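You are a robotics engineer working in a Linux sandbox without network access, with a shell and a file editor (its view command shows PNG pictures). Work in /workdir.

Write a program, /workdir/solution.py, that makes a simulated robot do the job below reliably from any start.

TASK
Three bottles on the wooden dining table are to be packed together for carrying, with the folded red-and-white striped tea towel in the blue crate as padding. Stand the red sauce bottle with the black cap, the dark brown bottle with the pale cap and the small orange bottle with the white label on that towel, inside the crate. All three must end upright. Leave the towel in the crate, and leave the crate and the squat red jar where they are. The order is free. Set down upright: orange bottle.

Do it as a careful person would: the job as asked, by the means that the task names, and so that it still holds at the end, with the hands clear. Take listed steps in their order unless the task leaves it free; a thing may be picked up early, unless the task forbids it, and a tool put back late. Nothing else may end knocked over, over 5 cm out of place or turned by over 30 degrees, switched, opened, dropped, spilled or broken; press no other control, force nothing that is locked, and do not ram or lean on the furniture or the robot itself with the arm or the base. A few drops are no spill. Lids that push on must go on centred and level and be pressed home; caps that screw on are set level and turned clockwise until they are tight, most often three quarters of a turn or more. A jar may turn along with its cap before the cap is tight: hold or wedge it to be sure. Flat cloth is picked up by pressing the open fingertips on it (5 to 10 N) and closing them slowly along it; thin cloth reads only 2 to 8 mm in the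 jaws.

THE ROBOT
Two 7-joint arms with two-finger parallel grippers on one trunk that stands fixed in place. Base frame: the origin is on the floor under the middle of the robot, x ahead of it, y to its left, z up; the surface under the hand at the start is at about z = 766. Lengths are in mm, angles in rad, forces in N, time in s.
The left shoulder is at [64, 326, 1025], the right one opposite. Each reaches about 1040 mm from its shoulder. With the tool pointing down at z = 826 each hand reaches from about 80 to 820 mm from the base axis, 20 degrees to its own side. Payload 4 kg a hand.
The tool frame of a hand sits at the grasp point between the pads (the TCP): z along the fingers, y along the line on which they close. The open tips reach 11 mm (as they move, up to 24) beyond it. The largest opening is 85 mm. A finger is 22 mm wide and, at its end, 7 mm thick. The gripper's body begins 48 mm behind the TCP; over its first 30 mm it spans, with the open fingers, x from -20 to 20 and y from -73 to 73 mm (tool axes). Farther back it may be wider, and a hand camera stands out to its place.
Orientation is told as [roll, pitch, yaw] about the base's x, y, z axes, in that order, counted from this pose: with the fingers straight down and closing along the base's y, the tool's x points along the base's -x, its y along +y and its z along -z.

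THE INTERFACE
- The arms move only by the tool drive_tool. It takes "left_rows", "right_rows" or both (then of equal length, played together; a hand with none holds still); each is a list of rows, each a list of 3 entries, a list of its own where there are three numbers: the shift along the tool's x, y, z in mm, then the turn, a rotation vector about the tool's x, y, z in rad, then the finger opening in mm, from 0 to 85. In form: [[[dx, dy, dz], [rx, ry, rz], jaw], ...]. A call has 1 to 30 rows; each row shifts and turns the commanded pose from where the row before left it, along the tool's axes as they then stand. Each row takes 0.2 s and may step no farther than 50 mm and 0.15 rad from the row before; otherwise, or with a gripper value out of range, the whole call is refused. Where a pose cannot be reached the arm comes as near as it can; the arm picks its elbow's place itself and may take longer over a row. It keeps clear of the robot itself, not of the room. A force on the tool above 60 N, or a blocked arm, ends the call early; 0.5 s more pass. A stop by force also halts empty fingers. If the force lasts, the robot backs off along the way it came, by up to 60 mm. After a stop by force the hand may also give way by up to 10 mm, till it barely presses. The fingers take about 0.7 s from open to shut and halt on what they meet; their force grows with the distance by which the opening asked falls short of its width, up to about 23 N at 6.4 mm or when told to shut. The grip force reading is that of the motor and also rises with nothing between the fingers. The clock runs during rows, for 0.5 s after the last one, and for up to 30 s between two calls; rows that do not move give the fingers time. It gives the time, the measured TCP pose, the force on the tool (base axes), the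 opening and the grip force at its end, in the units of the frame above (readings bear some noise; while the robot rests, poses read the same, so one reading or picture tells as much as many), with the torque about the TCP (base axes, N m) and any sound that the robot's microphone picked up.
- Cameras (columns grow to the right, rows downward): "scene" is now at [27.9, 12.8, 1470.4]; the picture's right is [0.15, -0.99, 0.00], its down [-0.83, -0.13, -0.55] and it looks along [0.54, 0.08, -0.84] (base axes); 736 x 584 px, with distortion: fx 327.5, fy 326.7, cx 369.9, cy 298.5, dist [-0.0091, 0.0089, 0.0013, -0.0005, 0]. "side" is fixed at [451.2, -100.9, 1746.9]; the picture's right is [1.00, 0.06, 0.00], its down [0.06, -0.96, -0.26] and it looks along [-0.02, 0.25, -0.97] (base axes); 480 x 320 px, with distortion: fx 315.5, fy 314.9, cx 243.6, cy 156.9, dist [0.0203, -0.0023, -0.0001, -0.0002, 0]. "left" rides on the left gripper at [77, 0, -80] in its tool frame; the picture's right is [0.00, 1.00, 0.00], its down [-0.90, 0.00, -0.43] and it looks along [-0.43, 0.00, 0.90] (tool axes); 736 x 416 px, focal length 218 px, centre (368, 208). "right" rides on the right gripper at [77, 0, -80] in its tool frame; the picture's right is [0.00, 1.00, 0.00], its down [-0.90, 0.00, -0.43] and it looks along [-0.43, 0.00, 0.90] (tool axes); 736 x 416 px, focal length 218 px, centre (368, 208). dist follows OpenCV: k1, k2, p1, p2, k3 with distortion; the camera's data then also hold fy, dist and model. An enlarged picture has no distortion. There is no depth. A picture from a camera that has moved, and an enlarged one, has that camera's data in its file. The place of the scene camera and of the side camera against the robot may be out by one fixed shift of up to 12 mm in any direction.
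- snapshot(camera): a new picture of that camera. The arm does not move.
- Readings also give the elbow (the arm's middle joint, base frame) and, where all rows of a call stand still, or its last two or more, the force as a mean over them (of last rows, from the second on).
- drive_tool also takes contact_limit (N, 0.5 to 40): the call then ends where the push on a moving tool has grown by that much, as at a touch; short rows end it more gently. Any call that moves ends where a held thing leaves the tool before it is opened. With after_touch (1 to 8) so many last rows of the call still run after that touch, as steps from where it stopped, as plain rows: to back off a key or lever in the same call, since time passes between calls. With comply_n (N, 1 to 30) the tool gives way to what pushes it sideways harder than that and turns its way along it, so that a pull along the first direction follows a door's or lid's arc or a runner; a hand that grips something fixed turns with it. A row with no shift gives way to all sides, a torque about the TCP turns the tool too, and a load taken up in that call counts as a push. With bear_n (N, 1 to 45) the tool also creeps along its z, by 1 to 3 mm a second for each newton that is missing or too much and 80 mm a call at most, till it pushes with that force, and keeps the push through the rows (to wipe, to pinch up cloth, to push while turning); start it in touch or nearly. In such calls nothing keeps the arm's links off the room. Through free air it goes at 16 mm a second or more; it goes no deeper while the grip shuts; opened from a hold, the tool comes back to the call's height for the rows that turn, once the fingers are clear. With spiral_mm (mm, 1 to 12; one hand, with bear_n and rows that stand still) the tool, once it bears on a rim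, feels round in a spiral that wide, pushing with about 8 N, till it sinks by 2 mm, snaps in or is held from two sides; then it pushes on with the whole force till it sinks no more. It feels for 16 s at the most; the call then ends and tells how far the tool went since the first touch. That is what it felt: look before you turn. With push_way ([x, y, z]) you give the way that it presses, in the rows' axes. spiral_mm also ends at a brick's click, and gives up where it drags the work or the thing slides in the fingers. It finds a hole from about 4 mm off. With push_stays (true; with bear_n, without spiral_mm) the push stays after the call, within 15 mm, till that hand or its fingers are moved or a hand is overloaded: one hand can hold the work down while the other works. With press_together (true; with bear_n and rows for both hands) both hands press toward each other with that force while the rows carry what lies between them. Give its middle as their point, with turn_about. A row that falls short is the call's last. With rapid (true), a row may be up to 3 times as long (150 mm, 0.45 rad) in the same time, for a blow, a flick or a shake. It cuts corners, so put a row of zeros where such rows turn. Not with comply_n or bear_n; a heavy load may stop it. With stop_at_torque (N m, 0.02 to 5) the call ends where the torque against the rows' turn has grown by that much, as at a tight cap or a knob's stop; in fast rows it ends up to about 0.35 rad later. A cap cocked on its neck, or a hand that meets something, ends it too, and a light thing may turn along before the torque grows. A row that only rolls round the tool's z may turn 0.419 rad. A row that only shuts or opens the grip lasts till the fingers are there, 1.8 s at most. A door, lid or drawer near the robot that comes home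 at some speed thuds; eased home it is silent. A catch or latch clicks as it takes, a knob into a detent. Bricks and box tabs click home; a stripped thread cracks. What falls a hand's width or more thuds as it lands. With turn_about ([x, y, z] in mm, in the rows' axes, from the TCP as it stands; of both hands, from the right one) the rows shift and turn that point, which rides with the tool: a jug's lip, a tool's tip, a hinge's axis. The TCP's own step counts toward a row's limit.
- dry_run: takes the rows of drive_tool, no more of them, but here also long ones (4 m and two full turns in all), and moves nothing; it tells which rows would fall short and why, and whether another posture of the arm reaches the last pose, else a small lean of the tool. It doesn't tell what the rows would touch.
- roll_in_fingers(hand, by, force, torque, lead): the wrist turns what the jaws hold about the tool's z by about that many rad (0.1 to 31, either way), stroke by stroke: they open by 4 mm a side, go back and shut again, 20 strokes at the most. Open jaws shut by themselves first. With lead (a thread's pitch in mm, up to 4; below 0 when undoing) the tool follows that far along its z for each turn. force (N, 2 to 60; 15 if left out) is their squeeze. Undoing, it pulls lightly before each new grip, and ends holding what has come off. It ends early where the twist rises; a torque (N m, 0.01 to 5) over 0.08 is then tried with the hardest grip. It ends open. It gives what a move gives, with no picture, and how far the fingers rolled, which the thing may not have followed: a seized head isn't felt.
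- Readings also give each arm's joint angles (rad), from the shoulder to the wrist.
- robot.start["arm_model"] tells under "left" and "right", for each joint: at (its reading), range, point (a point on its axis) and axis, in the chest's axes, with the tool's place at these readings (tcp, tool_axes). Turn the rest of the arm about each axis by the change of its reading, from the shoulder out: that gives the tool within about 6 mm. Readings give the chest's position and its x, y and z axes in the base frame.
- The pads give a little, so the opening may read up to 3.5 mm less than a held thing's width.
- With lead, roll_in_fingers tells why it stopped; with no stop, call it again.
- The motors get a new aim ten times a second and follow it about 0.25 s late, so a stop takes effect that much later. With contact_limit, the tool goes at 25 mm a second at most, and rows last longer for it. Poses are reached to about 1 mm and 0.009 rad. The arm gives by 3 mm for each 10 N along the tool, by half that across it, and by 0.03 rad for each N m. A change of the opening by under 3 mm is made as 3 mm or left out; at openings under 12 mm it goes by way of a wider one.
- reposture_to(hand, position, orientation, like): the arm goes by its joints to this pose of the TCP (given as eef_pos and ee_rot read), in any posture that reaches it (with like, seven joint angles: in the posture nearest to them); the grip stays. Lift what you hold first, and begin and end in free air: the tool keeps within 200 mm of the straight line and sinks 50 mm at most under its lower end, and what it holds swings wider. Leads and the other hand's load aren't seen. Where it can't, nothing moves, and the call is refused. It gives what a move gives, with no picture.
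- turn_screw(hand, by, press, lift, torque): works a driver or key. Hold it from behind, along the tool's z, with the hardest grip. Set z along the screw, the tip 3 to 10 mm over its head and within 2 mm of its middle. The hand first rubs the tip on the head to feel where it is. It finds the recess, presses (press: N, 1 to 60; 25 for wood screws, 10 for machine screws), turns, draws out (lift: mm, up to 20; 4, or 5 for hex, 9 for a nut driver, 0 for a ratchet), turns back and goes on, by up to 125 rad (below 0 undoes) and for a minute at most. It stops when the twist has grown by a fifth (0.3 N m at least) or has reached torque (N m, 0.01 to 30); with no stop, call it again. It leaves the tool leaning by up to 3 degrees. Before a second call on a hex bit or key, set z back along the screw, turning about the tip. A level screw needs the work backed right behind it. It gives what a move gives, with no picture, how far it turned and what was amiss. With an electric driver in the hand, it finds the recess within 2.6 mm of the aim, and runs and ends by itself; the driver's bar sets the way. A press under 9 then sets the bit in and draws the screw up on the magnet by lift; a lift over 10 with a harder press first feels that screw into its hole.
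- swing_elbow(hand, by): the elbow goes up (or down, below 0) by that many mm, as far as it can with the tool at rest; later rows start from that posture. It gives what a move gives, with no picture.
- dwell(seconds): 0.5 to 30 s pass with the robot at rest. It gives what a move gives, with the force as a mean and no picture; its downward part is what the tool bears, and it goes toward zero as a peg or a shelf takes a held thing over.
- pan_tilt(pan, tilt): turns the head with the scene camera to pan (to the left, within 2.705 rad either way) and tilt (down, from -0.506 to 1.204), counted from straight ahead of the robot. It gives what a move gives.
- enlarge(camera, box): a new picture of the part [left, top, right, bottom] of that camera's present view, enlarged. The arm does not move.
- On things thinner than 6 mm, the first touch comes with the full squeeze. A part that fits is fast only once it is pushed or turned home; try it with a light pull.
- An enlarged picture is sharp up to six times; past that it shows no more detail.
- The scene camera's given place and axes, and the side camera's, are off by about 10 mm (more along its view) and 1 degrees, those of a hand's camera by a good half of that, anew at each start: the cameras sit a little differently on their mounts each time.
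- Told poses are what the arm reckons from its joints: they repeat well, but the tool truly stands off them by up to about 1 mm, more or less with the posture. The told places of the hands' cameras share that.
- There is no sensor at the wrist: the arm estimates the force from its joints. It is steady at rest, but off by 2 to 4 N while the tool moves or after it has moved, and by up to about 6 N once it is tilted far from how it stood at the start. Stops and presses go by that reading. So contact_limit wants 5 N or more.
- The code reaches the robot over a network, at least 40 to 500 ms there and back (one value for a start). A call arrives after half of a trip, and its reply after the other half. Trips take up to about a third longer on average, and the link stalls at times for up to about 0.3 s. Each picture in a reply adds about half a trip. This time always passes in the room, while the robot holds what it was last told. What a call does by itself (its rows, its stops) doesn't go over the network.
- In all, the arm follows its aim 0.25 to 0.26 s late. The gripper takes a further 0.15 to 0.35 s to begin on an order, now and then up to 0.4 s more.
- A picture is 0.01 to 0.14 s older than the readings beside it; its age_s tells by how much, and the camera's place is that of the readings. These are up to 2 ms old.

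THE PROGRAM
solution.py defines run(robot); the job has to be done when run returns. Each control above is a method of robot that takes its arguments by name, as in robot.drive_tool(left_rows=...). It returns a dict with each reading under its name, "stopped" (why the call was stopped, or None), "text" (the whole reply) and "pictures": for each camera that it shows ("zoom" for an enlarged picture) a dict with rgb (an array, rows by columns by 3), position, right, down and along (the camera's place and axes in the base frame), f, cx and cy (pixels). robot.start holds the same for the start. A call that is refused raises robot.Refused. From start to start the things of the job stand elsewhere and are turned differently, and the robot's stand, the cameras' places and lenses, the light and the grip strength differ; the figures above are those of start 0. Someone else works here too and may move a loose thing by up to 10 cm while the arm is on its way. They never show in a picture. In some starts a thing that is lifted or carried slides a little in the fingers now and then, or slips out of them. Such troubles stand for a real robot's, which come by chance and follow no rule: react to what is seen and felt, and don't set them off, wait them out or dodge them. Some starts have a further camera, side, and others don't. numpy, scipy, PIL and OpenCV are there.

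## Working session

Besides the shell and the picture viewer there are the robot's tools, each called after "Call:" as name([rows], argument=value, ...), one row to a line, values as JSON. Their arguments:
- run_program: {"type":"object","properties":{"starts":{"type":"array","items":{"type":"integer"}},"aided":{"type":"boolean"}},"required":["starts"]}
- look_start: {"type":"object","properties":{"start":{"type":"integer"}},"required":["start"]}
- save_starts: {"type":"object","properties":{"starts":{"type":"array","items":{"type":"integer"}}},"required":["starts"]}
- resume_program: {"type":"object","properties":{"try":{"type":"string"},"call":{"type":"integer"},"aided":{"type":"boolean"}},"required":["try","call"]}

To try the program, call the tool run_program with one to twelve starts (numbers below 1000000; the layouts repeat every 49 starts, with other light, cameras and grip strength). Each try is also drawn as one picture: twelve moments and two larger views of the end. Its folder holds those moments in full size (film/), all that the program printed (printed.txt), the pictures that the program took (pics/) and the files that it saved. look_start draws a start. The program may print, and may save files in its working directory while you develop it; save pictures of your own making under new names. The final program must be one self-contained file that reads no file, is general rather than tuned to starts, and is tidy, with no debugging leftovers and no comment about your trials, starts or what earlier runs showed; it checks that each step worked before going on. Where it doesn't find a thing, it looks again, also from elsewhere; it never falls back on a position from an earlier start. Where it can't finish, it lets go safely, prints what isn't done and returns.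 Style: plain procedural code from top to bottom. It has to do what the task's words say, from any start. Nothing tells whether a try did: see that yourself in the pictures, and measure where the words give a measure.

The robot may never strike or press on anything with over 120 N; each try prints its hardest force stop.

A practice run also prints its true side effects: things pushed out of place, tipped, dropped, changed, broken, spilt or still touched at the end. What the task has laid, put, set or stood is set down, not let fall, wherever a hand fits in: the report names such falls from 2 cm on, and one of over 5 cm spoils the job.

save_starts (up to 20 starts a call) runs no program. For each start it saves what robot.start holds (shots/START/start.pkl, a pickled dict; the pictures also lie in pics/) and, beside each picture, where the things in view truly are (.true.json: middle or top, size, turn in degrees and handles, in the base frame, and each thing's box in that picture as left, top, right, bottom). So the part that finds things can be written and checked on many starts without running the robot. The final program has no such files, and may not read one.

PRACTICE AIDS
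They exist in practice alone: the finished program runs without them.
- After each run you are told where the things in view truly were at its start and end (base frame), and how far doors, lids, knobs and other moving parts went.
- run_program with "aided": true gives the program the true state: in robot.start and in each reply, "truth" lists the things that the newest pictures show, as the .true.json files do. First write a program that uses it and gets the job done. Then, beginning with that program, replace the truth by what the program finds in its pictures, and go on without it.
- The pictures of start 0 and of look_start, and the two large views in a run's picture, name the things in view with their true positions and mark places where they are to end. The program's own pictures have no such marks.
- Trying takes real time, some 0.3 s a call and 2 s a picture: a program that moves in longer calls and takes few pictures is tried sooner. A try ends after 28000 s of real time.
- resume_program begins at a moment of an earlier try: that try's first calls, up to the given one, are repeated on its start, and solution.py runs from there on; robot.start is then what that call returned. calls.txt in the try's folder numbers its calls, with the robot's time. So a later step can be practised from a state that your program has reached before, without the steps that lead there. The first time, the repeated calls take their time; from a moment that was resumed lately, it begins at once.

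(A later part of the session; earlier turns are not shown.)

```bash
cd /workdir; mkdir -p tools; cat > tools/summ.py <<'E'
import json,pickle,glob,os,sys
for s in sorted(int(x) for x in os.listdir('shots')):
    d=pickle.load(open(f'shots/{s}/start.pkl','rb'))
    th={}
    for f in glob.glob(f'shots/{s}/pics/*.true.json'):
        for t in json.load(open(f))['things']: th[t['name']]=t
    print(s, list(d['pictures']), d['left_eef_pos'], d['left_ee_rot'],d['right_eef_pos'],d['right_ee_rot'], d['head pan, tilt'], d['chest position'])
    for n in sorted(th): t=th[n]; print('    ',n,t['centre'],t['size'],t['yaw'],t['tilt'],t['foot_top_z'])
E
python3 tools/summ.py
```

```text
0 ['scene', 'right', 'left', 'side'] [458.6, 292.1, 1085.5] [0.0, -0.002, 0.002] [449.8, -95.9, 1093.5] [0.0, 0.0, 0.0] [0.15, 0.993] [-0.0, -0.0, 1024.8]
     folded tea towel [470.0, 30.0, 778.0] [158.0, 164.0, 17.0] 90.0 0 [769.0, 787.0]
     hot sauce bottle [588.0, -167.0, 851.0] [52.0, 52.0, 170.0] 73.0 0 [766.0, 936.0]
     jar [650.0, 330.0, 826.0] [72.0, 72.0, 120.0] 90.0 0 [766.0, 886.0]
     plant food bottle [650.0, 173.0, 826.0] [40.0, 40.0, 120.0] 56.0 0 [766.0, 886.0]
     recycling crate [470.0, 30.0, 816.0] [250.0, 250.0, 100.0] 90.0 0 [766.0, 866.0]
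     soy sauce bottle [244.0, 242.0, 841.0] [52.0, 52.0, 150.0] -138.0 0 [766.0, 916.0]
1 ['scene', 'right', 'left', 'side'] [407.2, 214.1, 1090.3] [0.001, -0.002, -0.002] [451.8, -84.9, 1086.1] [0.0, 0.0, 0.0] [0.103, 0.951] [0.2, -0.1, 1024.9]
     folded tea towel [470.0, 30.0, 778.0] [158.0, 164.0, 17.0] 90.0 0 [769.0, 787.0]
     hot sauce bottle [523.0, -311.0, 851.0] [52.0, 52.0, 170.0] -119.0 0 [766.0, 936.0]
     jar [650.0, 330.0, 826.0] [72.0, 72.0, 120.0] 90.0 0 [766.0, 886.0]
     plant food bottle [416.0, 345.0, 826.0] [40.0, 40.0, 120.0] -154.0 0 [766.0, 886.0]
     recycling crate [470.0, 30.0, 816.0] [250.0, 250.0, 100.0] 90.0 0 [766.0, 866.0]
     soy sauce bottle [547.0, 224.0, 841.0] [52.0, 52.0, 150.0] 26.0 0 [766.0, 916.0]
2 ['scene', 'right', 'left', 'side'] [486.3, 242.1, 1060.8] [0.0, -0.002, 0.0] [435.3, -147.8, 1047.1] [0.0, 0.0, 0.0] [-0.098, 0.838] [0.2, -0.2, 1024.9]
     folded tea towel [470.0, 30.0, 778.0] [158.0, 164.0, 17.0] 90.0 0 [769.0, 787.0]
     hot sauce bottle [444.0, -413.0, 851.0] [52.0, 52.0, 170.0] -6.0 0 [766.0, 936.0]
     jar [650.0, 330.0, 826.0] [72.0, 72.0, 120.0] 90.0 0 [766.0, 886.0]
     plant food bottle [544.0, 376.0, 826.0] [40.0, 40.0, 120.0] 180.0 0 [766.0, 886.0]
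     recycling crate [470.0, 30.0, 816.0] [250.0, 250.0, 100.0] 90.0 0 [766.0, 866.0]
     soy sauce bottle [547.0, 262.0, 841.0] [52.0, 52.0, 150.0] -96.0 0 [766.0, 916.0]
3 ['scene', 'right', 'left', 'side'] [474.5, 265.7, 1080.7] [0.0, -0.001, 0.0] [438.6, -138.1, 1063.3] [0.0, -0.002, 0.002] [-0.223, 0.948] [0.1, 0.2, 1024.8]
     folded tea towel [470.0, 30.0, 778.0] [158.0, 164.0, 17.0] 90.0 0 [769.0, 787.0]
     hot sauce bottle [352.0, -434.0, 851.0] [52.0, 52.0, 170.0] -180.0 0 [766.0, 936.0]
     jar [650.0, 330.0, 826.0] [72.0, 72.0, 120.0] 90.0 0 [766.0, 886.0]
     plant food bottle [525.0, 350.0, 826.0] [40.0, 40.0, 120.0] 50.0 0 [766.0, 886.0]
     recycling crate [470.0, 30.0, 816.0] [250.0, 250.0, 100.0] 90.0 0 [766.0, 866.0]
     soy sauce bottle [522.0, 249.0, 841.0] [52.0, 52.0, 150.0] -112.0 0 [766.0, 916.0]
4 ['scene', 'right', 'left', 'side'] [459.4, 290.2, 1091.3] [0.002, 0.0, 0.004] [374.0, -37.6, 1029.2] [0.0, 0.0, 0.0] [0.372, 1.061] [0.0, -0.0, 1024.8]
     folded tea towel [470.0, 30.0, 778.0] [158.0, 164.0, 17.0] 90.0 0 [769.0, 787.0]
     hot sauce bottle [473.0, -152.0, 851.0] [52.0, 52.0, 170.0] 63.0 0 [766.0, 936.0]
     jar [650.0, 330.0, 826.0] [72.0, 72.0, 120.0] 90.0 0 [766.0, 886.0]
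     plant food bottle [708.0, 260.0, 826.0] [40.0, 40.0, 120.0] -1.0 0 [766.0, 886.0]
     recycling crate [470.0, 30.0, 816.0] [250.0, 250.0, 100.0] 90.0 0 [766.0, 866.0]
     soy sauce bottle [290.0, 352.0, 841.0] [52.0, 52.0, 150.0] -109.0 0 [766.0, 916.0]
5 ['scene', 'right', 'left', 'side'] [482.4, 326.4, 1103.4] [-0.002, -0.002, 0.002] [523.2, -146.8, 1012.2] [0.002, 0.0, 0.002] [0.229, 1.044] [0.0, -0.0, 1024.8]
     folded tea towel [470.0, 30.0, 778.0] [158.0, 164.0, 17.0] 90.0 0 [769.0, 787.0]
     hot sauce bottle [353.0, -230.0, 851.0] [52.0, 52.0, 170.0] 172.0 0 [766.0, 936.0]
     jar [650.0, 330.0, 826.0] [72.0, 72.0, 120.0] 90.0 0 [766.0, 886.0]
     plant food bottle [281.0, 129.0, 826.0] [40.0, 40.0, 120.0] -64.0 0 [766.0, 886.0]
     recycling crate [470.0, 30.0, 816.0] [250.0, 250.0, 100.0] 90.0 0 [766.0, 866.0]
     soy sauce bottle [355.0, 346.0, 841.0] [52.0, 52.0, 150.0] 51.0 0 [766.0, 916.0]
6 ['scene', 'right', 'left', 'side'] [557.7, 378.9, 1020.4] [0.0, 0.0, -0.002] [504.4, -200.7, 1049.8] [0.002, -0.002, 0.002] [-0.084, 1.005] [-0.1, -0.0, 1024.8]
     folded tea towel [470.0, 30.0, 778.0] [158.0, 164.0, 17.0] 90.0 0 [769.0, 787.0]
     hot sauce bottle [379.0, -353.0, 851.0] [52.0, 52.0, 170.0] -152.0 0 [766.0, 936.0]
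     jar [650.0, 330.0, 826.0] [72.0, 72.0, 120.0] 90.0 0 [766.0, 886.0]
     plant food bottle [602.0, 208.0, 826.0] [40.0, 40.0, 120.0] 19.0 0 [766.0, 886.0]
     recycling crate [470.0, 30.0, 816.0] [250.0, 250.0, 100.0] 90.0 0 [766.0, 866.0]
     soy sauce bottle [450.0, 316.0, 841.0] [52.0, 52.0, 150.0] -87.0 0 [766.0, 916.0]
7 ['scene', 'right', 'left', 'side'] [512.0, 182.2, 1034.3] [0.0, 0.0, 0.0] [436.3, -144.0, 1056.7] [0.0, 0.0, 0.002] [-0.051, 0.909] [0.1, -0.0, 1024.8]
     folded tea towel [470.0, 30.0, 778.0] [158.0, 164.0, 17.0] 90.0 0 [769.0, 787.0]
     hot sauce bottle [474.0, -367.0, 851.0] [52.0, 52.0, 170.0] 159.0 0 [766.0, 936.0]
     jar [650.0, 330.0, 826.0] [72.0, 72.0, 120.0] 90.0 0 [766.0, 886.0]
     plant food bottle [637.0, 165.0, 826.0] [40.0, 40.0, 120.0] 178.0 0 [766.0, 886.0]
     recycling crate [470.0, 30.0, 816.0] [250.0, 250.0, 100.0] 90.0 0 [766.0, 866.0]
     soy sauce bottle [302.0, 237.0, 841.0] [52.0, 52.0, 150.0] -29.0 0 [766.0, 916.0]
8 ['scene', 'right', 'left', 'side'] [449.9, 304.5, 1098.4] [0.0, 0.0, 0.0] [445.2, -115.4, 1094.6] [0.0, -0.002, -0.002] [0.12, 0.99] [0.0, 0.2, 1024.8]
     folded tea towel [470.0, 30.0, 778.0] [158.0, 164.0, 17.0] 90.0 0 [769.0, 787.0]
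     hot sauce bottle [421.0, -268.0, 851.0] [52.0, 52.0, 170.0] 141.0 0 [766.0, 936.0]
     jar [650.0, 330.0, 826.0] [72.0, 72.0, 120.0] 90.0 0 [766.0, 886.0]
     plant food bottle [442.0, 219.0, 826.0] [40.0, 40.0, 120.0] -143.0 0 [766.0, 886.0]
     recycling crate [470.0, 30.0, 816.0] [250.0, 250.0, 100.0] 90.0 0 [766.0, 866.0]
     soy sauce bottle [269.0, 332.0, 841.0] [52.0, 52.0, 150.0] 22.0 0 [766.0, 916.0]
9 ['scene', 'right', 'left', 'side'] [483.9, 248.7, 1053.0] [0.0, -0.002, 0.0] [429.8, -163.2, 1115.3] [0.0, 0.0, -0.003] [-0.136, 1.073] [-0.2, 0.2, 1024.6]
     folded tea towel [470.0, 30.0, 778.0] [158.0, 164.0, 17.0] 90.0 0 [769.0, 787.0]
     hot sauce bottle [498.0, -344.0, 851.0] [52.0, 52.0, 170.0] -20.0 0 [766.0, 936.0]
     jar [650.0, 330.0, 826.0] [72.0, 72.0, 120.0] 90.0 0 [766.0, 886.0]
     plant food bottle [469.0, 263.0, 826.0] [40.0, 40.0, 120.0] 38.0 0 [766.0, 886.0]
     recycling crate [470.0, 30.0, 816.0] [250.0, 250.0, 100.0] 90.0 0 [766.0, 866.0]
     soy sauce bottle [563.0, 289.0, 841.0] [52.0, 52.0, 150.0] -17.0 0 [766.0, 916.0]
10 ['scene', 'right', 'left', 'side'] [410.3, 206.8, 1104.2] [0.0, 0.0, 0.0] [444.4, -118.8, 1089.2] [0.0, -0.002, -0.002] [-0.192, 0.998] [-0.2, -0.1, 1024.6]
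     folded tea towel [470.0, 30.0, 778.0] [158.0, 164.0, 17.0] 90.0 0 [769.0, 787.0]
     hot sauce bottle [312.0, -290.0, 851.0] [52.0, 52.0, 170.0] 92.0 0 [766.0, 936.0]
     jar [650.0, 330.0, 826.0] [72.0, 72.0, 120.0] 90.0 0 [766.0, 886.0]
     plant food bottle [645.0, 205.0, 826.0] [40.0, 40.0, 120.0] -104.0 0 [766.0, 886.0]
     recycling crate [470.0, 30.0, 816.0] [250.0, 250.0, 100.0] 90.0 0 [766.0, 866.0]
     soy sauce bottle [238.0, 121.0, 841.0] [52.0, 52.0, 150.0] -31.0 0 [766.0, 916.0]
11 ['scene', 'right', 'left', 'side'] [423.9, 177.8, 1100.2] [-0.001, 0.0, -0.001] [432.3, -156.8, 1106.0] [0.0, 0.0, 0.0] [-0.374, 1.018] [0.0, -0.0, 1024.9]
     folded tea towel [470.0, 30.0, 778.0] [158.0, 164.0, 17.0] 90.0 0 [769.0, 787.0]
     hot sauce bottle [451.0, -322.0, 851.0] [52.0, 52.0, 170.0] -45.0 0 [766.0, 936.0]
     jar [650.0, 330.0, 826.0] [72.0, 72.0, 120.0] 90.0 0 [766.0, 886.0]
     plant food bottle [654.0, 126.0, 826.0] [40.0, 40.0, 120.0] -134.0 0 [766.0, 886.0]
     recycling crate [470.0, 30.0, 816.0] [250.0, 250.0, 100.0] 90.0 0 [766.0, 866.0]
     soy sauce bottle [259.0, 104.0, 841.0] [52.0, 52.0, 150.0] -56.0 0 [766.0, 916.0]
12 ['scene', 'right', 'left', 'side'] [452.1, 303.2, 1085.0] [0.0, -0.002, 0.003] [454.5, -72.3, 1026.1] [-0.002, -0.004, -0.002] [0.129, 1.133] [-0.1, 0.0, 1024.9]
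     folded tea towel [470.0, 30.0, 778.0] [158.0, 164.0, 17.0] 90.0 0 [769.0, 787.0]
     hot sauce bottle [272.0, -234.0, 851.0] [52.0, 52.0, 170.0] -49.0 0 [766.0, 936.0]
     jar [650.0, 330.0, 826.0] [72.0, 72.0, 120.0] 90.0 0 [766.0, 886.0]
     plant food bottle [300.0, 295.0, 826.0] [40.0, 40.0, 120.0] 147.0 0 [766.0, 886.0]
     recycling crate [470.0, 30.0, 816.0] [250.0, 250.0, 100.0] 90.0 0 [766.0, 866.0]
     soy sauce bottle [393.0, 269.0, 841.0] [52.0, 52.0, 150.0] 85.0 0 [766.0, 916.0]
13 ['scene', 'right', 'left', 'side'] [501.0, 412.0, 1027.6] [0.0, -0.002, 0.0] [452.5, -80.4, 1082.1] [0.0, 0.0, 0.0] [0.154, 0.859] [-0.1, -0.1, 1024.8]
     folded tea towel [470.0, 30.0, 778.0] [158.0, 164.0, 17.0] 90.0 0 [769.0, 787.0]
     hot sauce bottle [472.0, -184.0, 851.0] [52.0, 52.0, 170.0] -36.0 0 [766.0, 936.0]
     jar [650.0, 330.0, 826.0] [72.0, 72.0, 120.0] 90.0 0 [766.0, 886.0]
     plant food bottle [487.0, 281.0, 826.0] [40.0, 40.0, 120.0] 65.0 0 [766.0, 886.0]
     recycling crate [470.0, 30.0, 816.0] [250.0, 250.0, 100.0] 90.0 0 [766.0, 866.0]
     soy sauce bottle [307.0, 427.0, 841.0] [52.0, 52.0, 150.0] 179.0 0 [766.0, 916.0]
14 ['scene', 'right', 'left', 'side'] [441.7, 317.1, 1103.4] [0.0, 0.0, 0.002] [508.8, -190.5, 1027.8] [0.0, 0.0, 0.0] [0.141, 0.892] [0.1, -0.2, 1024.7]
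     folded tea towel [470.0, 30.0, 778.0] [158.0, 164.0, 17.0] 90.0 0 [769.0, 787.0]
     hot sauce bottle [448.0, -343.0, 851.0] [52.0, 52.0, 170.0] 153.0 0 [766.0, 936.0]
     jar [650.0, 330.0, 826.0] [72.0, 72.0, 120.0] 90.0 0 [766.0, 886.0]
     plant food bottle [659.0, 141.0, 826.0] [40.0, 40.0, 120.0] -14.0 0 [766.0, 886.0]
     recycling crate [470.0, 30.0, 816.0] [250.0, 250.0, 100.0] 90.0 0 [766.0, 866.0]
     soy sauce bottle [246.0, 408.0, 841.0] [52.0, 52.0, 150.0] -91.0 0 [766.0, 916.0]
15 ['scene', 'right', 'left', 'side'] [456.3, 295.7, 1041.3] [0.0, 0.0, 0.002] [448.6, -101.6, 1032.8] [0.0, 0.0, 0.0] [-0.056, 1.182] [0.2, 0.0, 1024.9]
     folded tea towel [470.0, 30.0, 778.0] [158.0, 164.0, 17.0] 90.0 0 [769.0, 787.0]
     hot sauce bottle [263.0, -403.0, 851.0] [52.0, 52.0, 170.0] 41.0 0 [766.0, 936.0]
     jar [650.0, 330.0, 826.0] [72.0, 72.0, 120.0] 90.0 0 [766.0, 886.0]
     plant food bottle [427.0, 313.0, 826.0] [40.0, 40.0, 120.0] 73.0 0 [766.0, 886.0]
     recycling crate [470.0, 30.0, 816.0] [250.0, 250.0, 100.0] 90.0 0 [766.0, 866.0]
     soy sauce bottle [550.0, 371.0, 841.0] [52.0, 52.0, 150.0] -159.0 0 [766.0, 916.0]
16 ['scene', 'right', 'left', 'side'] [453.6, 299.7, 1080.3] [0.0, -0.002, 0.002] [450.0, -94.7, 1087.3] [-0.002, 0.002, 0.002] [0.22, 1.011] [-0.2, -0.1, 1024.8]
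     folded tea towel [470.0, 30.0, 778.0] [158.0, 164.0, 17.0] 90.0 0 [769.0, 787.0]
     hot sauce bottle [553.0, -189.0, 851.0] [52.0, 52.0, 170.0] 32.0 0 [766.0, 936.0]
     jar [650.0, 330.0, 826.0] [72.0, 72.0, 120.0] 90.0 0 [766.0, 886.0]
     plant food bottle [256.0, 219.0, 826.0] [40.0, 40.0, 120.0] 14.0 0 [766.0, 886.0]
     recycling crate [470.0, 30.0, 816.0] [250.0, 250.0, 100.0] 90.0 0 [766.0, 866.0]
     soy sauce bottle [309.0, 395.0, 841.0] [52.0, 52.0, 150.0] -45.0 0 [766.0, 916.0]
17 ['scene', 'right', 'left', 'side'] [487.5, 241.0, 1070.0] [0.0, 0.0, 0.0] [528.2, -128.4, 1030.1] [0.0, -0.002, 0.001] [0.086, 0.993] [0.1, 0.1, 1024.9]
     folded tea towel [470.0, 30.0, 778.0] [158.0, 164.0, 17.0] 90.0 0 [769.0, 787.0]
     hot sauce bottle [285.0, -221.0, 851.0] [52.0, 52.0, 170.0] -130.0 0 [766.0, 936.0]
     jar [650.0, 330.0, 826.0] [72.0, 72.0, 120.0] 90.0 0 [766.0, 886.0]
     plant food bottle [693.0, 114.0, 826.0] [40.0, 40.0, 120.0] 173.0 0 [766.0, 886.0]
     recycling crate [470.0, 30.0, 816.0] [250.0, 250.0, 100.0] 90.0 0 [766.0, 866.0]
     soy sauce bottle [404.0, 305.0, 841.0] [52.0, 52.0, 150.0] 99.0 0 [766.0, 916.0]
18 ['scene', 'right', 'left', 'side'] [497.7, 381.7, 1061.8] [0.0, -0.002, 0.0] [446.0, -112.0, 1063.2] [0.0, 0.0, 0.0] [0.0, 1.201] [0.1, -0.1, 1024.9]
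     folded tea towel [470.0, 30.0, 778.0] [158.0, 164.0, 17.0] 90.0 0 [769.0, 787.0]
     hot sauce bottle [410.0, -341.0, 851.0] [52.0, 52.0, 170.0] -7.0 0 [766.0, 936.0]
     jar [650.0, 330.0, 826.0] [72.0, 72.0, 120.0] 90.0 0 [766.0, 886.0]
     plant food bottle [365.0, 308.0, 826.0] [40.0, 40.0, 120.0] -110.0 0 [766.0, 886.0]
     recycling crate [470.0, 30.0, 816.0] [250.0, 250.0, 100.0] 90.0 0 [766.0, 866.0]
     soy sauce bottle [287.0, 375.0, 841.0] [52.0, 52.0, 150.0] -172.0 0 [766.0, 916.0]
19 ['scene', 'right', 'left', 'side'] [471.9, 412.1, 1091.4] [-0.005, 0.0, 0.002] [454.1, -73.6, 1086.3] [0.0, -0.002, -0.002] [0.19, 1.117] [0.1, 0.1, 1024.9]
     folded tea towel [470.0, 30.0, 778.0] [158.0, 164.0, 17.0] 90.0 0 [769.0, 787.0]
     hot sauce bottle [269.0, -244.0, 851.0] [52.0, 52.0, 170.0] -90.0 0 [766.0, 936.0]
     jar [650.0, 330.0, 826.0] [72.0, 72.0, 120.0] 90.0 0 [766.0, 886.0]
     plant food bottle [460.0, 381.0, 826.0] [40.0, 40.0, 120.0] 72.0 0 [766.0, 886.0]
     recycling crate [470.0, 30.0, 816.0] [250.0, 250.0, 100.0] 90.0 0 [766.0, 866.0]
     soy sauce bottle [286.0, 184.0, 841.0] [52.0, 52.0, 150.0] -72.0 0 [766.0, 916.0]
20 ['scene', 'right', 'left', 'side'] [430.2, 332.2, 1093.0] [0.0, 0.0, 0.002] [530.1, -122.8, 1013.1] [0.0, -0.002, -0.002] [0.119, 1.168] [-0.0, 0.0, 1024.8]
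     folded tea towel [470.0, 30.0, 778.0] [158.0, 164.0, 17.0] 90.0 0 [769.0, 787.0]
     hot sauce bottle [270.0, -241.0, 851.0] [52.0, 52.0, 170.0] 127.0 0 [766.0, 936.0]
     jar [650.0, 330.0, 826.0] [72.0, 72.0, 120.0] 90.0 0 [766.0, 886.0]
     plant food bottle [318.0, 327.0, 826.0] [40.0, 40.0, 120.0] -27.0 0 [766.0, 886.0]
     recycling crate [470.0, 30.0, 816.0] [250.0, 250.0, 100.0] 90.0 0 [766.0, 866.0]
     soy sauce bottle [427.0, 233.0, 841.0] [52.0, 52.0, 150.0] -24.0 0 [766.0, 916.0]
21 ['scene', 'right', 'left', 'side'] [471.2, 406.8, 1025.1] [0.0, 0.0, 0.0] [374.1, -40.6, 1081.3] [0.0, 0.0, 0.0] [0.105, 0.829] [-0.0, 0.2, 1024.7]
     folded tea towel [470.0, 30.0, 778.0] [158.0, 164.0, 17.0] 90.0 0 [769.0, 787.0]
     hot sauce bottle [409.0, -179.0, 851.0] [52.0, 52.0, 170.0] 131.0 0 [766.0, 936.0]
     jar [650.0, 330.0, 826.0] [72.0, 72.0, 120.0] 90.0 0 [766.0, 886.0]
     plant food bottle [619.0, 219.0, 826.0] [40.0, 40.0, 120.0] 157.0 0 [766.0, 886.0]
     recycling crate [470.0, 30.0, 816.0] [250.0, 250.0, 100.0] 90.0 0 [766.0, 866.0]
     soy sauce bottle [467.0, 369.0, 841.0] [52.0, 52.0, 150.0] 103.0 0 [766.0, 916.0]
22 ['scene', 'right', 'left', 'side'] [470.7, 270.3, 1105.1] [-0.002, 0.002, -0.001] [450.5, -93.0, 1066.1] [0.0, 0.0, -0.002] [0.065, 1.115] [-0.1, -0.0, 1024.8]
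     folded tea towel [470.0, 30.0, 778.0] [158.0, 164.0, 17.0] 90.0 0 [769.0, 787.0]
     hot sauce bottle [429.0, -339.0, 851.0] [52.0, 52.0, 170.0] -83.0 0 [766.0, 936.0]
     jar [650.0, 330.0, 826.0] [72.0, 72.0, 120.0] 90.0 0 [766.0, 886.0]
     plant food bottle [509.0, 285.0, 826.0] [40.0, 40.0, 120.0] 55.0 0 [766.0, 886.0]
     recycling crate [470.0, 30.0, 816.0] [250.0, 250.0, 100.0] 90.0 0 [766.0, 866.0]
     soy sauce bottle [285.0, 293.0, 841.0] [52.0, 52.0, 150.0] -100.0 0 [766.0, 916.0]
23 ['scene', 'right', 'left', 'side'] [529.2, 535.0, 1013.8] [0.0, -0.001, 0.0] [453.3, -77.8, 1034.1] [0.001, -0.002, 0.001] [0.155, 1.173] [-0.2, -0.1, 1024.7]
     folded tea towel [470.0, 30.0, 778.0] [158.0, 164.0, 17.0] 90.0 0 [769.0, 787.0]
     hot sauce bottle [269.0, -208.0, 851.0] [52.0, 52.0, 170.0] -142.0 0 [766.0, 936.0]
     jar [650.0, 330.0, 826.0] [72.0, 72.0, 120.0] 90.0 0 [766.0, 886.0]
     plant food bottle [270.0, 298.0, 826.0] [40.0, 40.0, 120.0] 24.0 0 [766.0, 886.0]
     recycling crate [470.0, 30.0, 816.0] [250.0, 250.0, 100.0] 90.0 0 [766.0, 866.0]
     soy sauce bottle [432.0, 313.0, 841.0] [52.0, 52.0, 150.0] 82.0 0 [766.0, 916.0]
24 ['scene', 'right', 'left', 'side'] [454.1, 299.5, 1108.5] [0.0, 0.0, 0.001] [447.1, -106.2, 1079.3] [0.0, 0.002, 0.002] [-0.141, 0.846] [0.3, 0.1, 1024.9]
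     folded tea towel [470.0, 30.0, 778.0] [158.0, 164.0, 17.0] 90.0 0 [769.0, 787.0]
     hot sauce bottle [466.0, -391.0, 851.0] [52.0, 52.0, 170.0] 68.0 0 [766.0, 936.0]
     jar [650.0, 330.0, 826.0] [72.0, 72.0, 120.0] 90.0 0 [766.0, 886.0]
     plant food bottle [562.0, 334.0, 826.0] [40.0, 40.0, 120.0] -63.0 0 [766.0, 886.0]
     recycling crate [470.0, 30.0, 816.0] [250.0, 250.0, 100.0] 90.0 0 [766.0, 866.0]
     soy sauce bottle [398.0, 293.0, 841.0] [52.0, 52.0, 150.0] 149.0 0 [766.0, 916.0]
25 ['scene', 'right', 'left', 'side'] [483.2, 247.4, 1044.8] [-0.002, 0.0, -0.004] [435.8, -146.5, 1073.2] [0.0, 0.0, -0.002] [0.236, 1.045] [-0.1, -0.1, 1024.9]
     folded tea towel [470.0, 30.0, 778.0] [158.0, 164.0, 17.0] 90.0 0 [769.0, 787.0]
     hot sauce bottle [528.0, -201.0, 851.0] [52.0, 52.0, 170.0] 180.0 0 [766.0, 936.0]
     jar [650.0, 330.0, 826.0] [72.0, 72.0, 120.0] 90.0 0 [766.0, 886.0]
     plant food bottle [632.0, 178.0, 826.0] [40.0, 40.0, 120.0] -17.0 0 [766.0, 886.0]
     recycling crate [470.0, 30.0, 816.0] [250.0, 250.0, 100.0] 90.0 0 [766.0, 866.0]
     soy sauce bottle [311.0, 294.0, 841.0] [52.0, 52.0, 150.0] 108.0 0 [766.0, 916.0]
26 ['scene', 'right', 'left', 'side'] [467.2, 418.9, 1049.0] [0.0, 0.0, 0.002] [373.2, -47.7, 1111.3] [0.0, -0.002, 0.0] [0.333, 1.052] [0.1, -0.1, 1024.9]
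     folded tea towel [470.0, 30.0, 778.0] [158.0, 164.0, 17.0] 90.0 0 [769.0, 787.0]
     hot sauce bottle [277.0, -109.0, 851.0] [52.0, 52.0, 170.0] -111.0 0 [766.0, 936.0]
     jar [650.0, 330.0, 826.0] [72.0, 72.0, 120.0] 90.0 0 [766.0, 886.0]
     plant food bottle [606.0, 241.0, 826.0] [40.0, 40.0, 120.0] 133.0 0 [766.0, 886.0]
     recycling crate [470.0, 30.0, 816.0] [250.0, 250.0, 100.0] 90.0 0 [766.0, 866.0]
     soy sauce bottle [300.0, 442.0, 841.0] [52.0, 52.0, 150.0] 113.0 0 [766.0, 916.0]
27 ['scene', 'right', 'left', 'side'] [530.7, 327.2, 1063.8] [0.0, 0.0, 0.0] [451.8, -83.4, 1076.7] [0.0, 0.0, 0.003] [-0.141, 0.997] [0.0, 0.1, 1024.9]
     folded tea towel [470.0, 30.0, 778.0] [158.0, 164.0, 17.0] 90.0 0 [769.0, 787.0]
     hot sauce bottle [543.0, -161.0, 851.0] [52.0, 52.0, 170.0] 76.0 0 [766.0, 936.0]
     jar [650.0, 330.0, 826.0] [72.0, 72.0, 120.0] 90.0 0 [766.0, 886.0]
     plant food bottle [515.0, 260.0, 826.0] [40.0, 40.0, 120.0] -124.0 0 [766.0, 886.0]
     recycling crate [470.0, 30.0, 816.0] [250.0, 250.0, 100.0] 90.0 0 [766.0, 866.0]
     soy sauce bottle [298.0, 189.0, 841.0] [52.0, 52.0, 150.0] 167.0 0 [766.0, 916.0]
28 ['scene', 'right', 'left', 'side'] [405.4, 215.9, 1106.4] [0.002, 0.0, 0.0] [435.3, -149.1, 1065.8] [-0.002, 0.002, -0.002] [-0.14, 0.892] [0.0, -0.0, 1024.9]
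     folded tea towel [470.0, 30.0, 778.0] [158.0, 164.0, 17.0] 90.0 0 [769.0, 787.0]
     hot sauce bottle [371.0, -384.0, 851.0] [52.0, 52.0, 170.0] 4.0 0 [766.0, 936.0]
     jar [650.0, 330.0, 826.0] [72.0, 72.0, 120.0] 90.0 0 [766.0, 886.0]
     plant food bottle [643.0, 154.0, 826.0] [40.0, 40.0, 120.0] -107.0 0 [766.0, 886.0]
     recycling crate [470.0, 30.0, 816.0] [250.0, 250.0, 100.0] 90.0 0 [766.0, 866.0]
     soy sauce bottle [548.0, 298.0, 841.0] [52.0, 52.0, 150.0] -27.0 0 [766.0, 916.0]
29 ['scene', 'right', 'left', 'side'] [404.6, 363.8, 1111.7] [0.0, -0.002, 0.002] [376.0, -12.5, 1022.5] [0.0, 0.0, 0.0] [0.038, 0.983] [-0.2, 0.1, 1024.6]
     folded tea towel [470.0, 30.0, 778.0] [158.0, 164.0, 17.0] 90.0 0 [769.0, 787.0]
     hot sauce bottle [258.0, -242.0, 851.0] [52.0, 52.0, 170.0] -170.0 0 [766.0, 936.0]
     jar [650.0, 330.0, 826.0] [72.0, 72.0, 120.0] 90.0 0 [766.0, 886.0]
     plant food bottle [413.0, 376.0, 826.0] [40.0, 40.0, 120.0] 176.0 0 [766.0, 886.0]
     recycling crate [470.0, 30.0, 816.0] [250.0, 250.0, 100.0] 90.0 0 [766.0, 866.0]
     soy sauce bottle [487.0, 361.0, 841.0] [52.0, 52.0, 150.0] 103.0 0 [766.0, 916.0]
30 ['scene', 'right', 'left', 'side'] [464.0, 283.9, 1046.9] [0.0, -0.002, 0.002] [442.2, -124.6, 1066.6] [0.0, 0.0, 0.002] [-0.099, 1.073] [0.0, 0.1, 1024.9]
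     folded tea towel [470.0, 30.0, 778.0] [158.0, 164.0, 17.0] 90.0 0 [769.0, 787.0]
     hot sauce bottle [311.0, -427.0, 851.0] [52.0, 52.0, 170.0] -38.0 0 [766.0, 936.0]
     jar [650.0, 330.0, 826.0] [72.0, 72.0, 120.0] 90.0 0 [766.0, 886.0]
     plant food bottle [315.0, 341.0, 826.0] [40.0, 40.0, 120.0] -69.0 0 [766.0, 886.0]
     recycling crate [470.0, 30.0, 816.0] [250.0, 250.0, 100.0] 90.0 0 [766.0, 866.0]
     soy sauce bottle [260.0, 134.0, 841.0] [52.0, 52.0, 150.0] -52.0 0 [766.0, 916.0]
31 ['scene', 'right', 'left', 'side'] [473.8, 266.6, 1082.8] [-0.003, 0.0, 0.005] [455.0, -66.4, 1070.3] [0.0, 0.0, 0.0] [0.417, 0.908] [-0.0, -0.0, 1024.8]
     folded tea towel [470.0, 30.0, 778.0] [158.0, 164.0, 17.0] 90.0 0 [769.0, 787.0]
     hot sauce bottle [276.0, 5.0, 851.0] [52.0, 52.0, 170.0] -88.0 0 [766.0, 936.0]
     jar [650.0, 330.0, 826.0] [72.0, 72.0, 120.0] 90.0 0 [766.0, 886.0]
     plant food bottle [659.0, 136.0, 826.0] [40.0, 40.0, 120.0] 111.0 0 [766.0, 886.0]
     recycling crate [470.0, 30.0, 816.0] [250.0, 250.0, 100.0] 90.0 0 [766.0, 866.0]
     soy sauce bottle [239.0, 120.0, 841.0] [52.0, 52.0, 150.0] 98.0 0 [766.0, 916.0]
32 ['scene', 'right', 'left', 'side'] [445.8, 440.8, 1113.0] [0.003, -0.002, 0.002] [376.3, -4.3, 1040.9] [0.002, -0.002, 0.0] [0.099, 0.958] [0.1, 0.0, 1024.9]
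     folded tea towel [470.0, 30.0, 778.0] [158.0, 164.0, 17.0] 90.0 0 [769.0, 787.0]
     hot sauce bottle [449.0, -352.0, 851.0] [52.0, 52.0, 170.0] 170.0 0 [766.0, 936.0]
     jar [650.0, 330.0, 826.0] [72.0, 72.0, 120.0] 90.0 0 [766.0, 886.0]
     plant food bottle [404.0, 380.0, 826.0] [40.0, 40.0, 120.0] 22.0 0 [766.0, 886.0]
     recycling crate [470.0, 30.0, 816.0] [250.0, 250.0, 100.0] 90.0 0 [766.0, 866.0]
     soy sauce bottle [319.0, 439.0, 841.0] [52.0, 52.0, 150.0] 14.0 0 [766.0, 916.0]
33 ['scene', 'right', 'left', 'side'] [472.6, 267.9, 1089.9] [0.0, 0.0, 0.002] [424.8, -175.8, 1102.8] [0.0, 0.0, 0.0] [-0.244, 1.031] [0.3, -0.1, 1025.0]
     folded tea towel [470.0, 30.0, 778.0] [158.0, 164.0, 17.0] 90.0 0 [769.0, 787.0]
     hot sauce bottle [428.0, -260.0, 851.0] [52.0, 52.0, 170.0] 109.0 0 [766.0, 936.0]
     jar [650.0, 330.0, 826.0] [72.0, 72.0, 120.0] 90.0 0 [766.0, 886.0]
     plant food bottle [684.0, 217.0, 826.0] [40.0, 40.0, 120.0] 12.0 0 [766.0, 886.0]
     recycling crate [470.0, 30.0, 816.0] [250.0, 250.0, 100.0] 90.0 0 [766.0, 866.0]
     soy sauce bottle [292.0, 52.0, 841.0] [52.0, 52.0, 150.0] 77.0 0 [766.0, 916.0]
34 ['scene', 'right', 'left', 'side'] [458.1, 292.3, 1084.6] [0.0, -0.002, 0.002] [445.7, -113.1, 1034.1] [0.0, 0.0, 0.0] [-0.033, 1.121] [0.1, 0.1, 1024.9]
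     folded tea towel [470.0, 30.0, 778.0] [158.0, 164.0, 17.0] 90.0 0 [769.0, 787.0]
     hot sauce bottle [278.0, -341.0, 851.0] [52.0, 52.0, 170.0] 73.0 0 [766.0, 936.0]
     jar [650.0, 330.0, 826.0] [72.0, 72.0, 120.0] 90.0 0 [766.0, 886.0]
     plant food bottle [521.0, 360.0, 826.0] [40.0, 40.0, 120.0] -11.0 0 [766.0, 886.0]
     recycling crate [470.0, 30.0, 816.0] [250.0, 250.0, 100.0] 90.0 0 [766.0, 866.0]
     soy sauce bottle [379.0, 222.0, 841.0] [52.0, 52.0, 150.0] 79.0 0 [766.0, 916.0]
35 ['scene', 'right', 'left', 'side'] [473.7, 440.4, 1082.0] [0.0, 0.0, 0.0] [451.8, -84.9, 1091.0] [0.0, 0.0, 0.0] [0.012, 0.897] [0.1, 0.1, 1025.0]
     folded tea towel [470.0, 30.0, 778.0] [158.0, 164.0, 17.0] 90.0 0 [769.0, 787.0]
     hot sauce bottle [354.0, -281.0, 851.0] [52.0, 52.0, 170.0] 90.0 0 [766.0, 936.0]
     jar [650.0, 330.0, 826.0] [72.0, 72.0, 120.0] 90.0 0 [766.0, 886.0]
     plant food bottle [484.0, 379.0, 826.0] [40.0, 40.0, 120.0] 22.0 0 [766.0, 886.0]
     recycling crate [470.0, 30.0, 816.0] [250.0, 250.0, 100.0] 90.0 0 [766.0, 866.0]
     soy sauce bottle [343.0, 373.0, 841.0] [52.0, 52.0, 150.0] 92.0 0 [766.0, 916.0]
36 ['scene', 'right', 'left', 'side'] [440.9, 317.1, 1100.1] [0.0, -0.002, -0.001] [444.6, -117.4, 1060.1] [0.0, 0.0, 0.0] [-0.169, 0.897] [-0.1, -0.1, 1024.9]
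     folded tea towel [470.0, 30.0, 778.0] [158.0, 164.0, 17.0] 90.0 0 [769.0, 787.0]
     hot sauce bottle [397.0, -245.0, 851.0] [52.0, 52.0, 170.0] -11.0 0 [766.0, 936.0]
     jar [650.0, 330.0, 826.0] [72.0, 72.0, 120.0] 90.0 0 [766.0, 886.0]
     plant food bottle [731.0, 308.0, 826.0] [40.0, 40.0, 120.0] -123.0 0 [766.0, 886.0]
     recycling crate [470.0, 30.0, 816.0] [250.0, 250.0, 100.0] 90.0 0 [766.0, 866.0]
     soy sauce bottle [594.0, 224.0, 841.0] [52.0, 52.0, 150.0] -173.0 0 [766.0, 916.0]
37 ['scene', 'right', 'left', 'side'] [408.0, 212.5, 1097.2] [0.0, 0.0, 0.002] [490.5, -233.7, 1032.5] [0.0, -0.002, 0.0] [-0.136, 1.1] [0.1, -0.0, 1024.7]
     folded tea towel [470.0, 30.0, 778.0] [158.0, 164.0, 17.0] 90.0 0 [769.0, 787.0]
     hot sauce bottle [313.0, -401.0, 851.0] [52.0, 52.0, 170.0] 90.0 0 [766.0, 936.0]
     jar [650.0, 330.0, 826.0] [72.0, 72.0, 120.0] 90.0 0 [766.0, 886.0]
     plant food bottle [639.0, 99.0, 826.0] [40.0, 40.0, 120.0] -25.0 0 [766.0, 886.0]
     recycling crate [470.0, 30.0, 816.0] [250.0, 250.0, 100.0] 90.0 0 [766.0, 866.0]
     soy sauce bottle [322.0, 270.0, 841.0] [52.0, 52.0, 150.0] 78.0 0 [766.0, 916.0]
38 ['scene', 'right', 'left', 'side'] [475.2, 382.2, 1053.6] [0.0, -0.002, 0.0] [532.3, -109.7, 1014.2] [0.0, 0.0, 0.002] [0.154, 1.063] [-0.1, 0.2, 1024.5]
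     folded tea towel [470.0, 30.0, 778.0] [158.0, 164.0, 17.0] 90.0 0 [769.0, 787.0]
     hot sauce bottle [565.0, -296.0, 851.0] [52.0, 52.0, 170.0] -108.0 0 [766.0, 936.0]
     jar [650.0, 330.0, 826.0] [72.0, 72.0, 120.0] 90.0 0 [766.0, 886.0]
     plant food bottle [305.0, 334.0, 826.0] [40.0, 40.0, 120.0] 108.0 0 [766.0, 886.0]
     recycling crate [470.0, 30.0, 816.0] [250.0, 250.0, 100.0] 90.0 0 [766.0, 866.0]
     soy sauce bottle [242.0, 217.0, 841.0] [52.0, 52.0, 150.0] 23.0 0 [766.0, 916.0]
```

```bash
cd /workdir; mkdir -p view; cat > tools/mont.py <<'E'
import pickle,sys,cv2,numpy as np
cam=sys.argv[1]; ss=[int(x) for x in sys.argv[3:]]
ims=[]
for s in ss:
    d=pickle.load(open(f'shots/{s}/start.pkl','rb'))
    im=d['pictures'][cam]['rgb'][:,:,::-1].copy()
    cv2.putText(im,str(s),(5,20),0,0.7,(0,255,255),2)
    ims.append(im)
n=3
while len(ims)%n: ims.append(np.zeros_like(ims[0]))
cv2.imwrite(sys.argv[2],np.vstack([np.hstack(ims[i:i+n]) for i in range(0,len(ims),n)]))
E
python3 tools/mont.py scene view/m1.png 1 2 3 4 5 10 11 18 31; python3 tools/mont.py left view/m2.png 1 2 3 4 5 10 11 18 31 33 36 38
```

```text
(no output)
```

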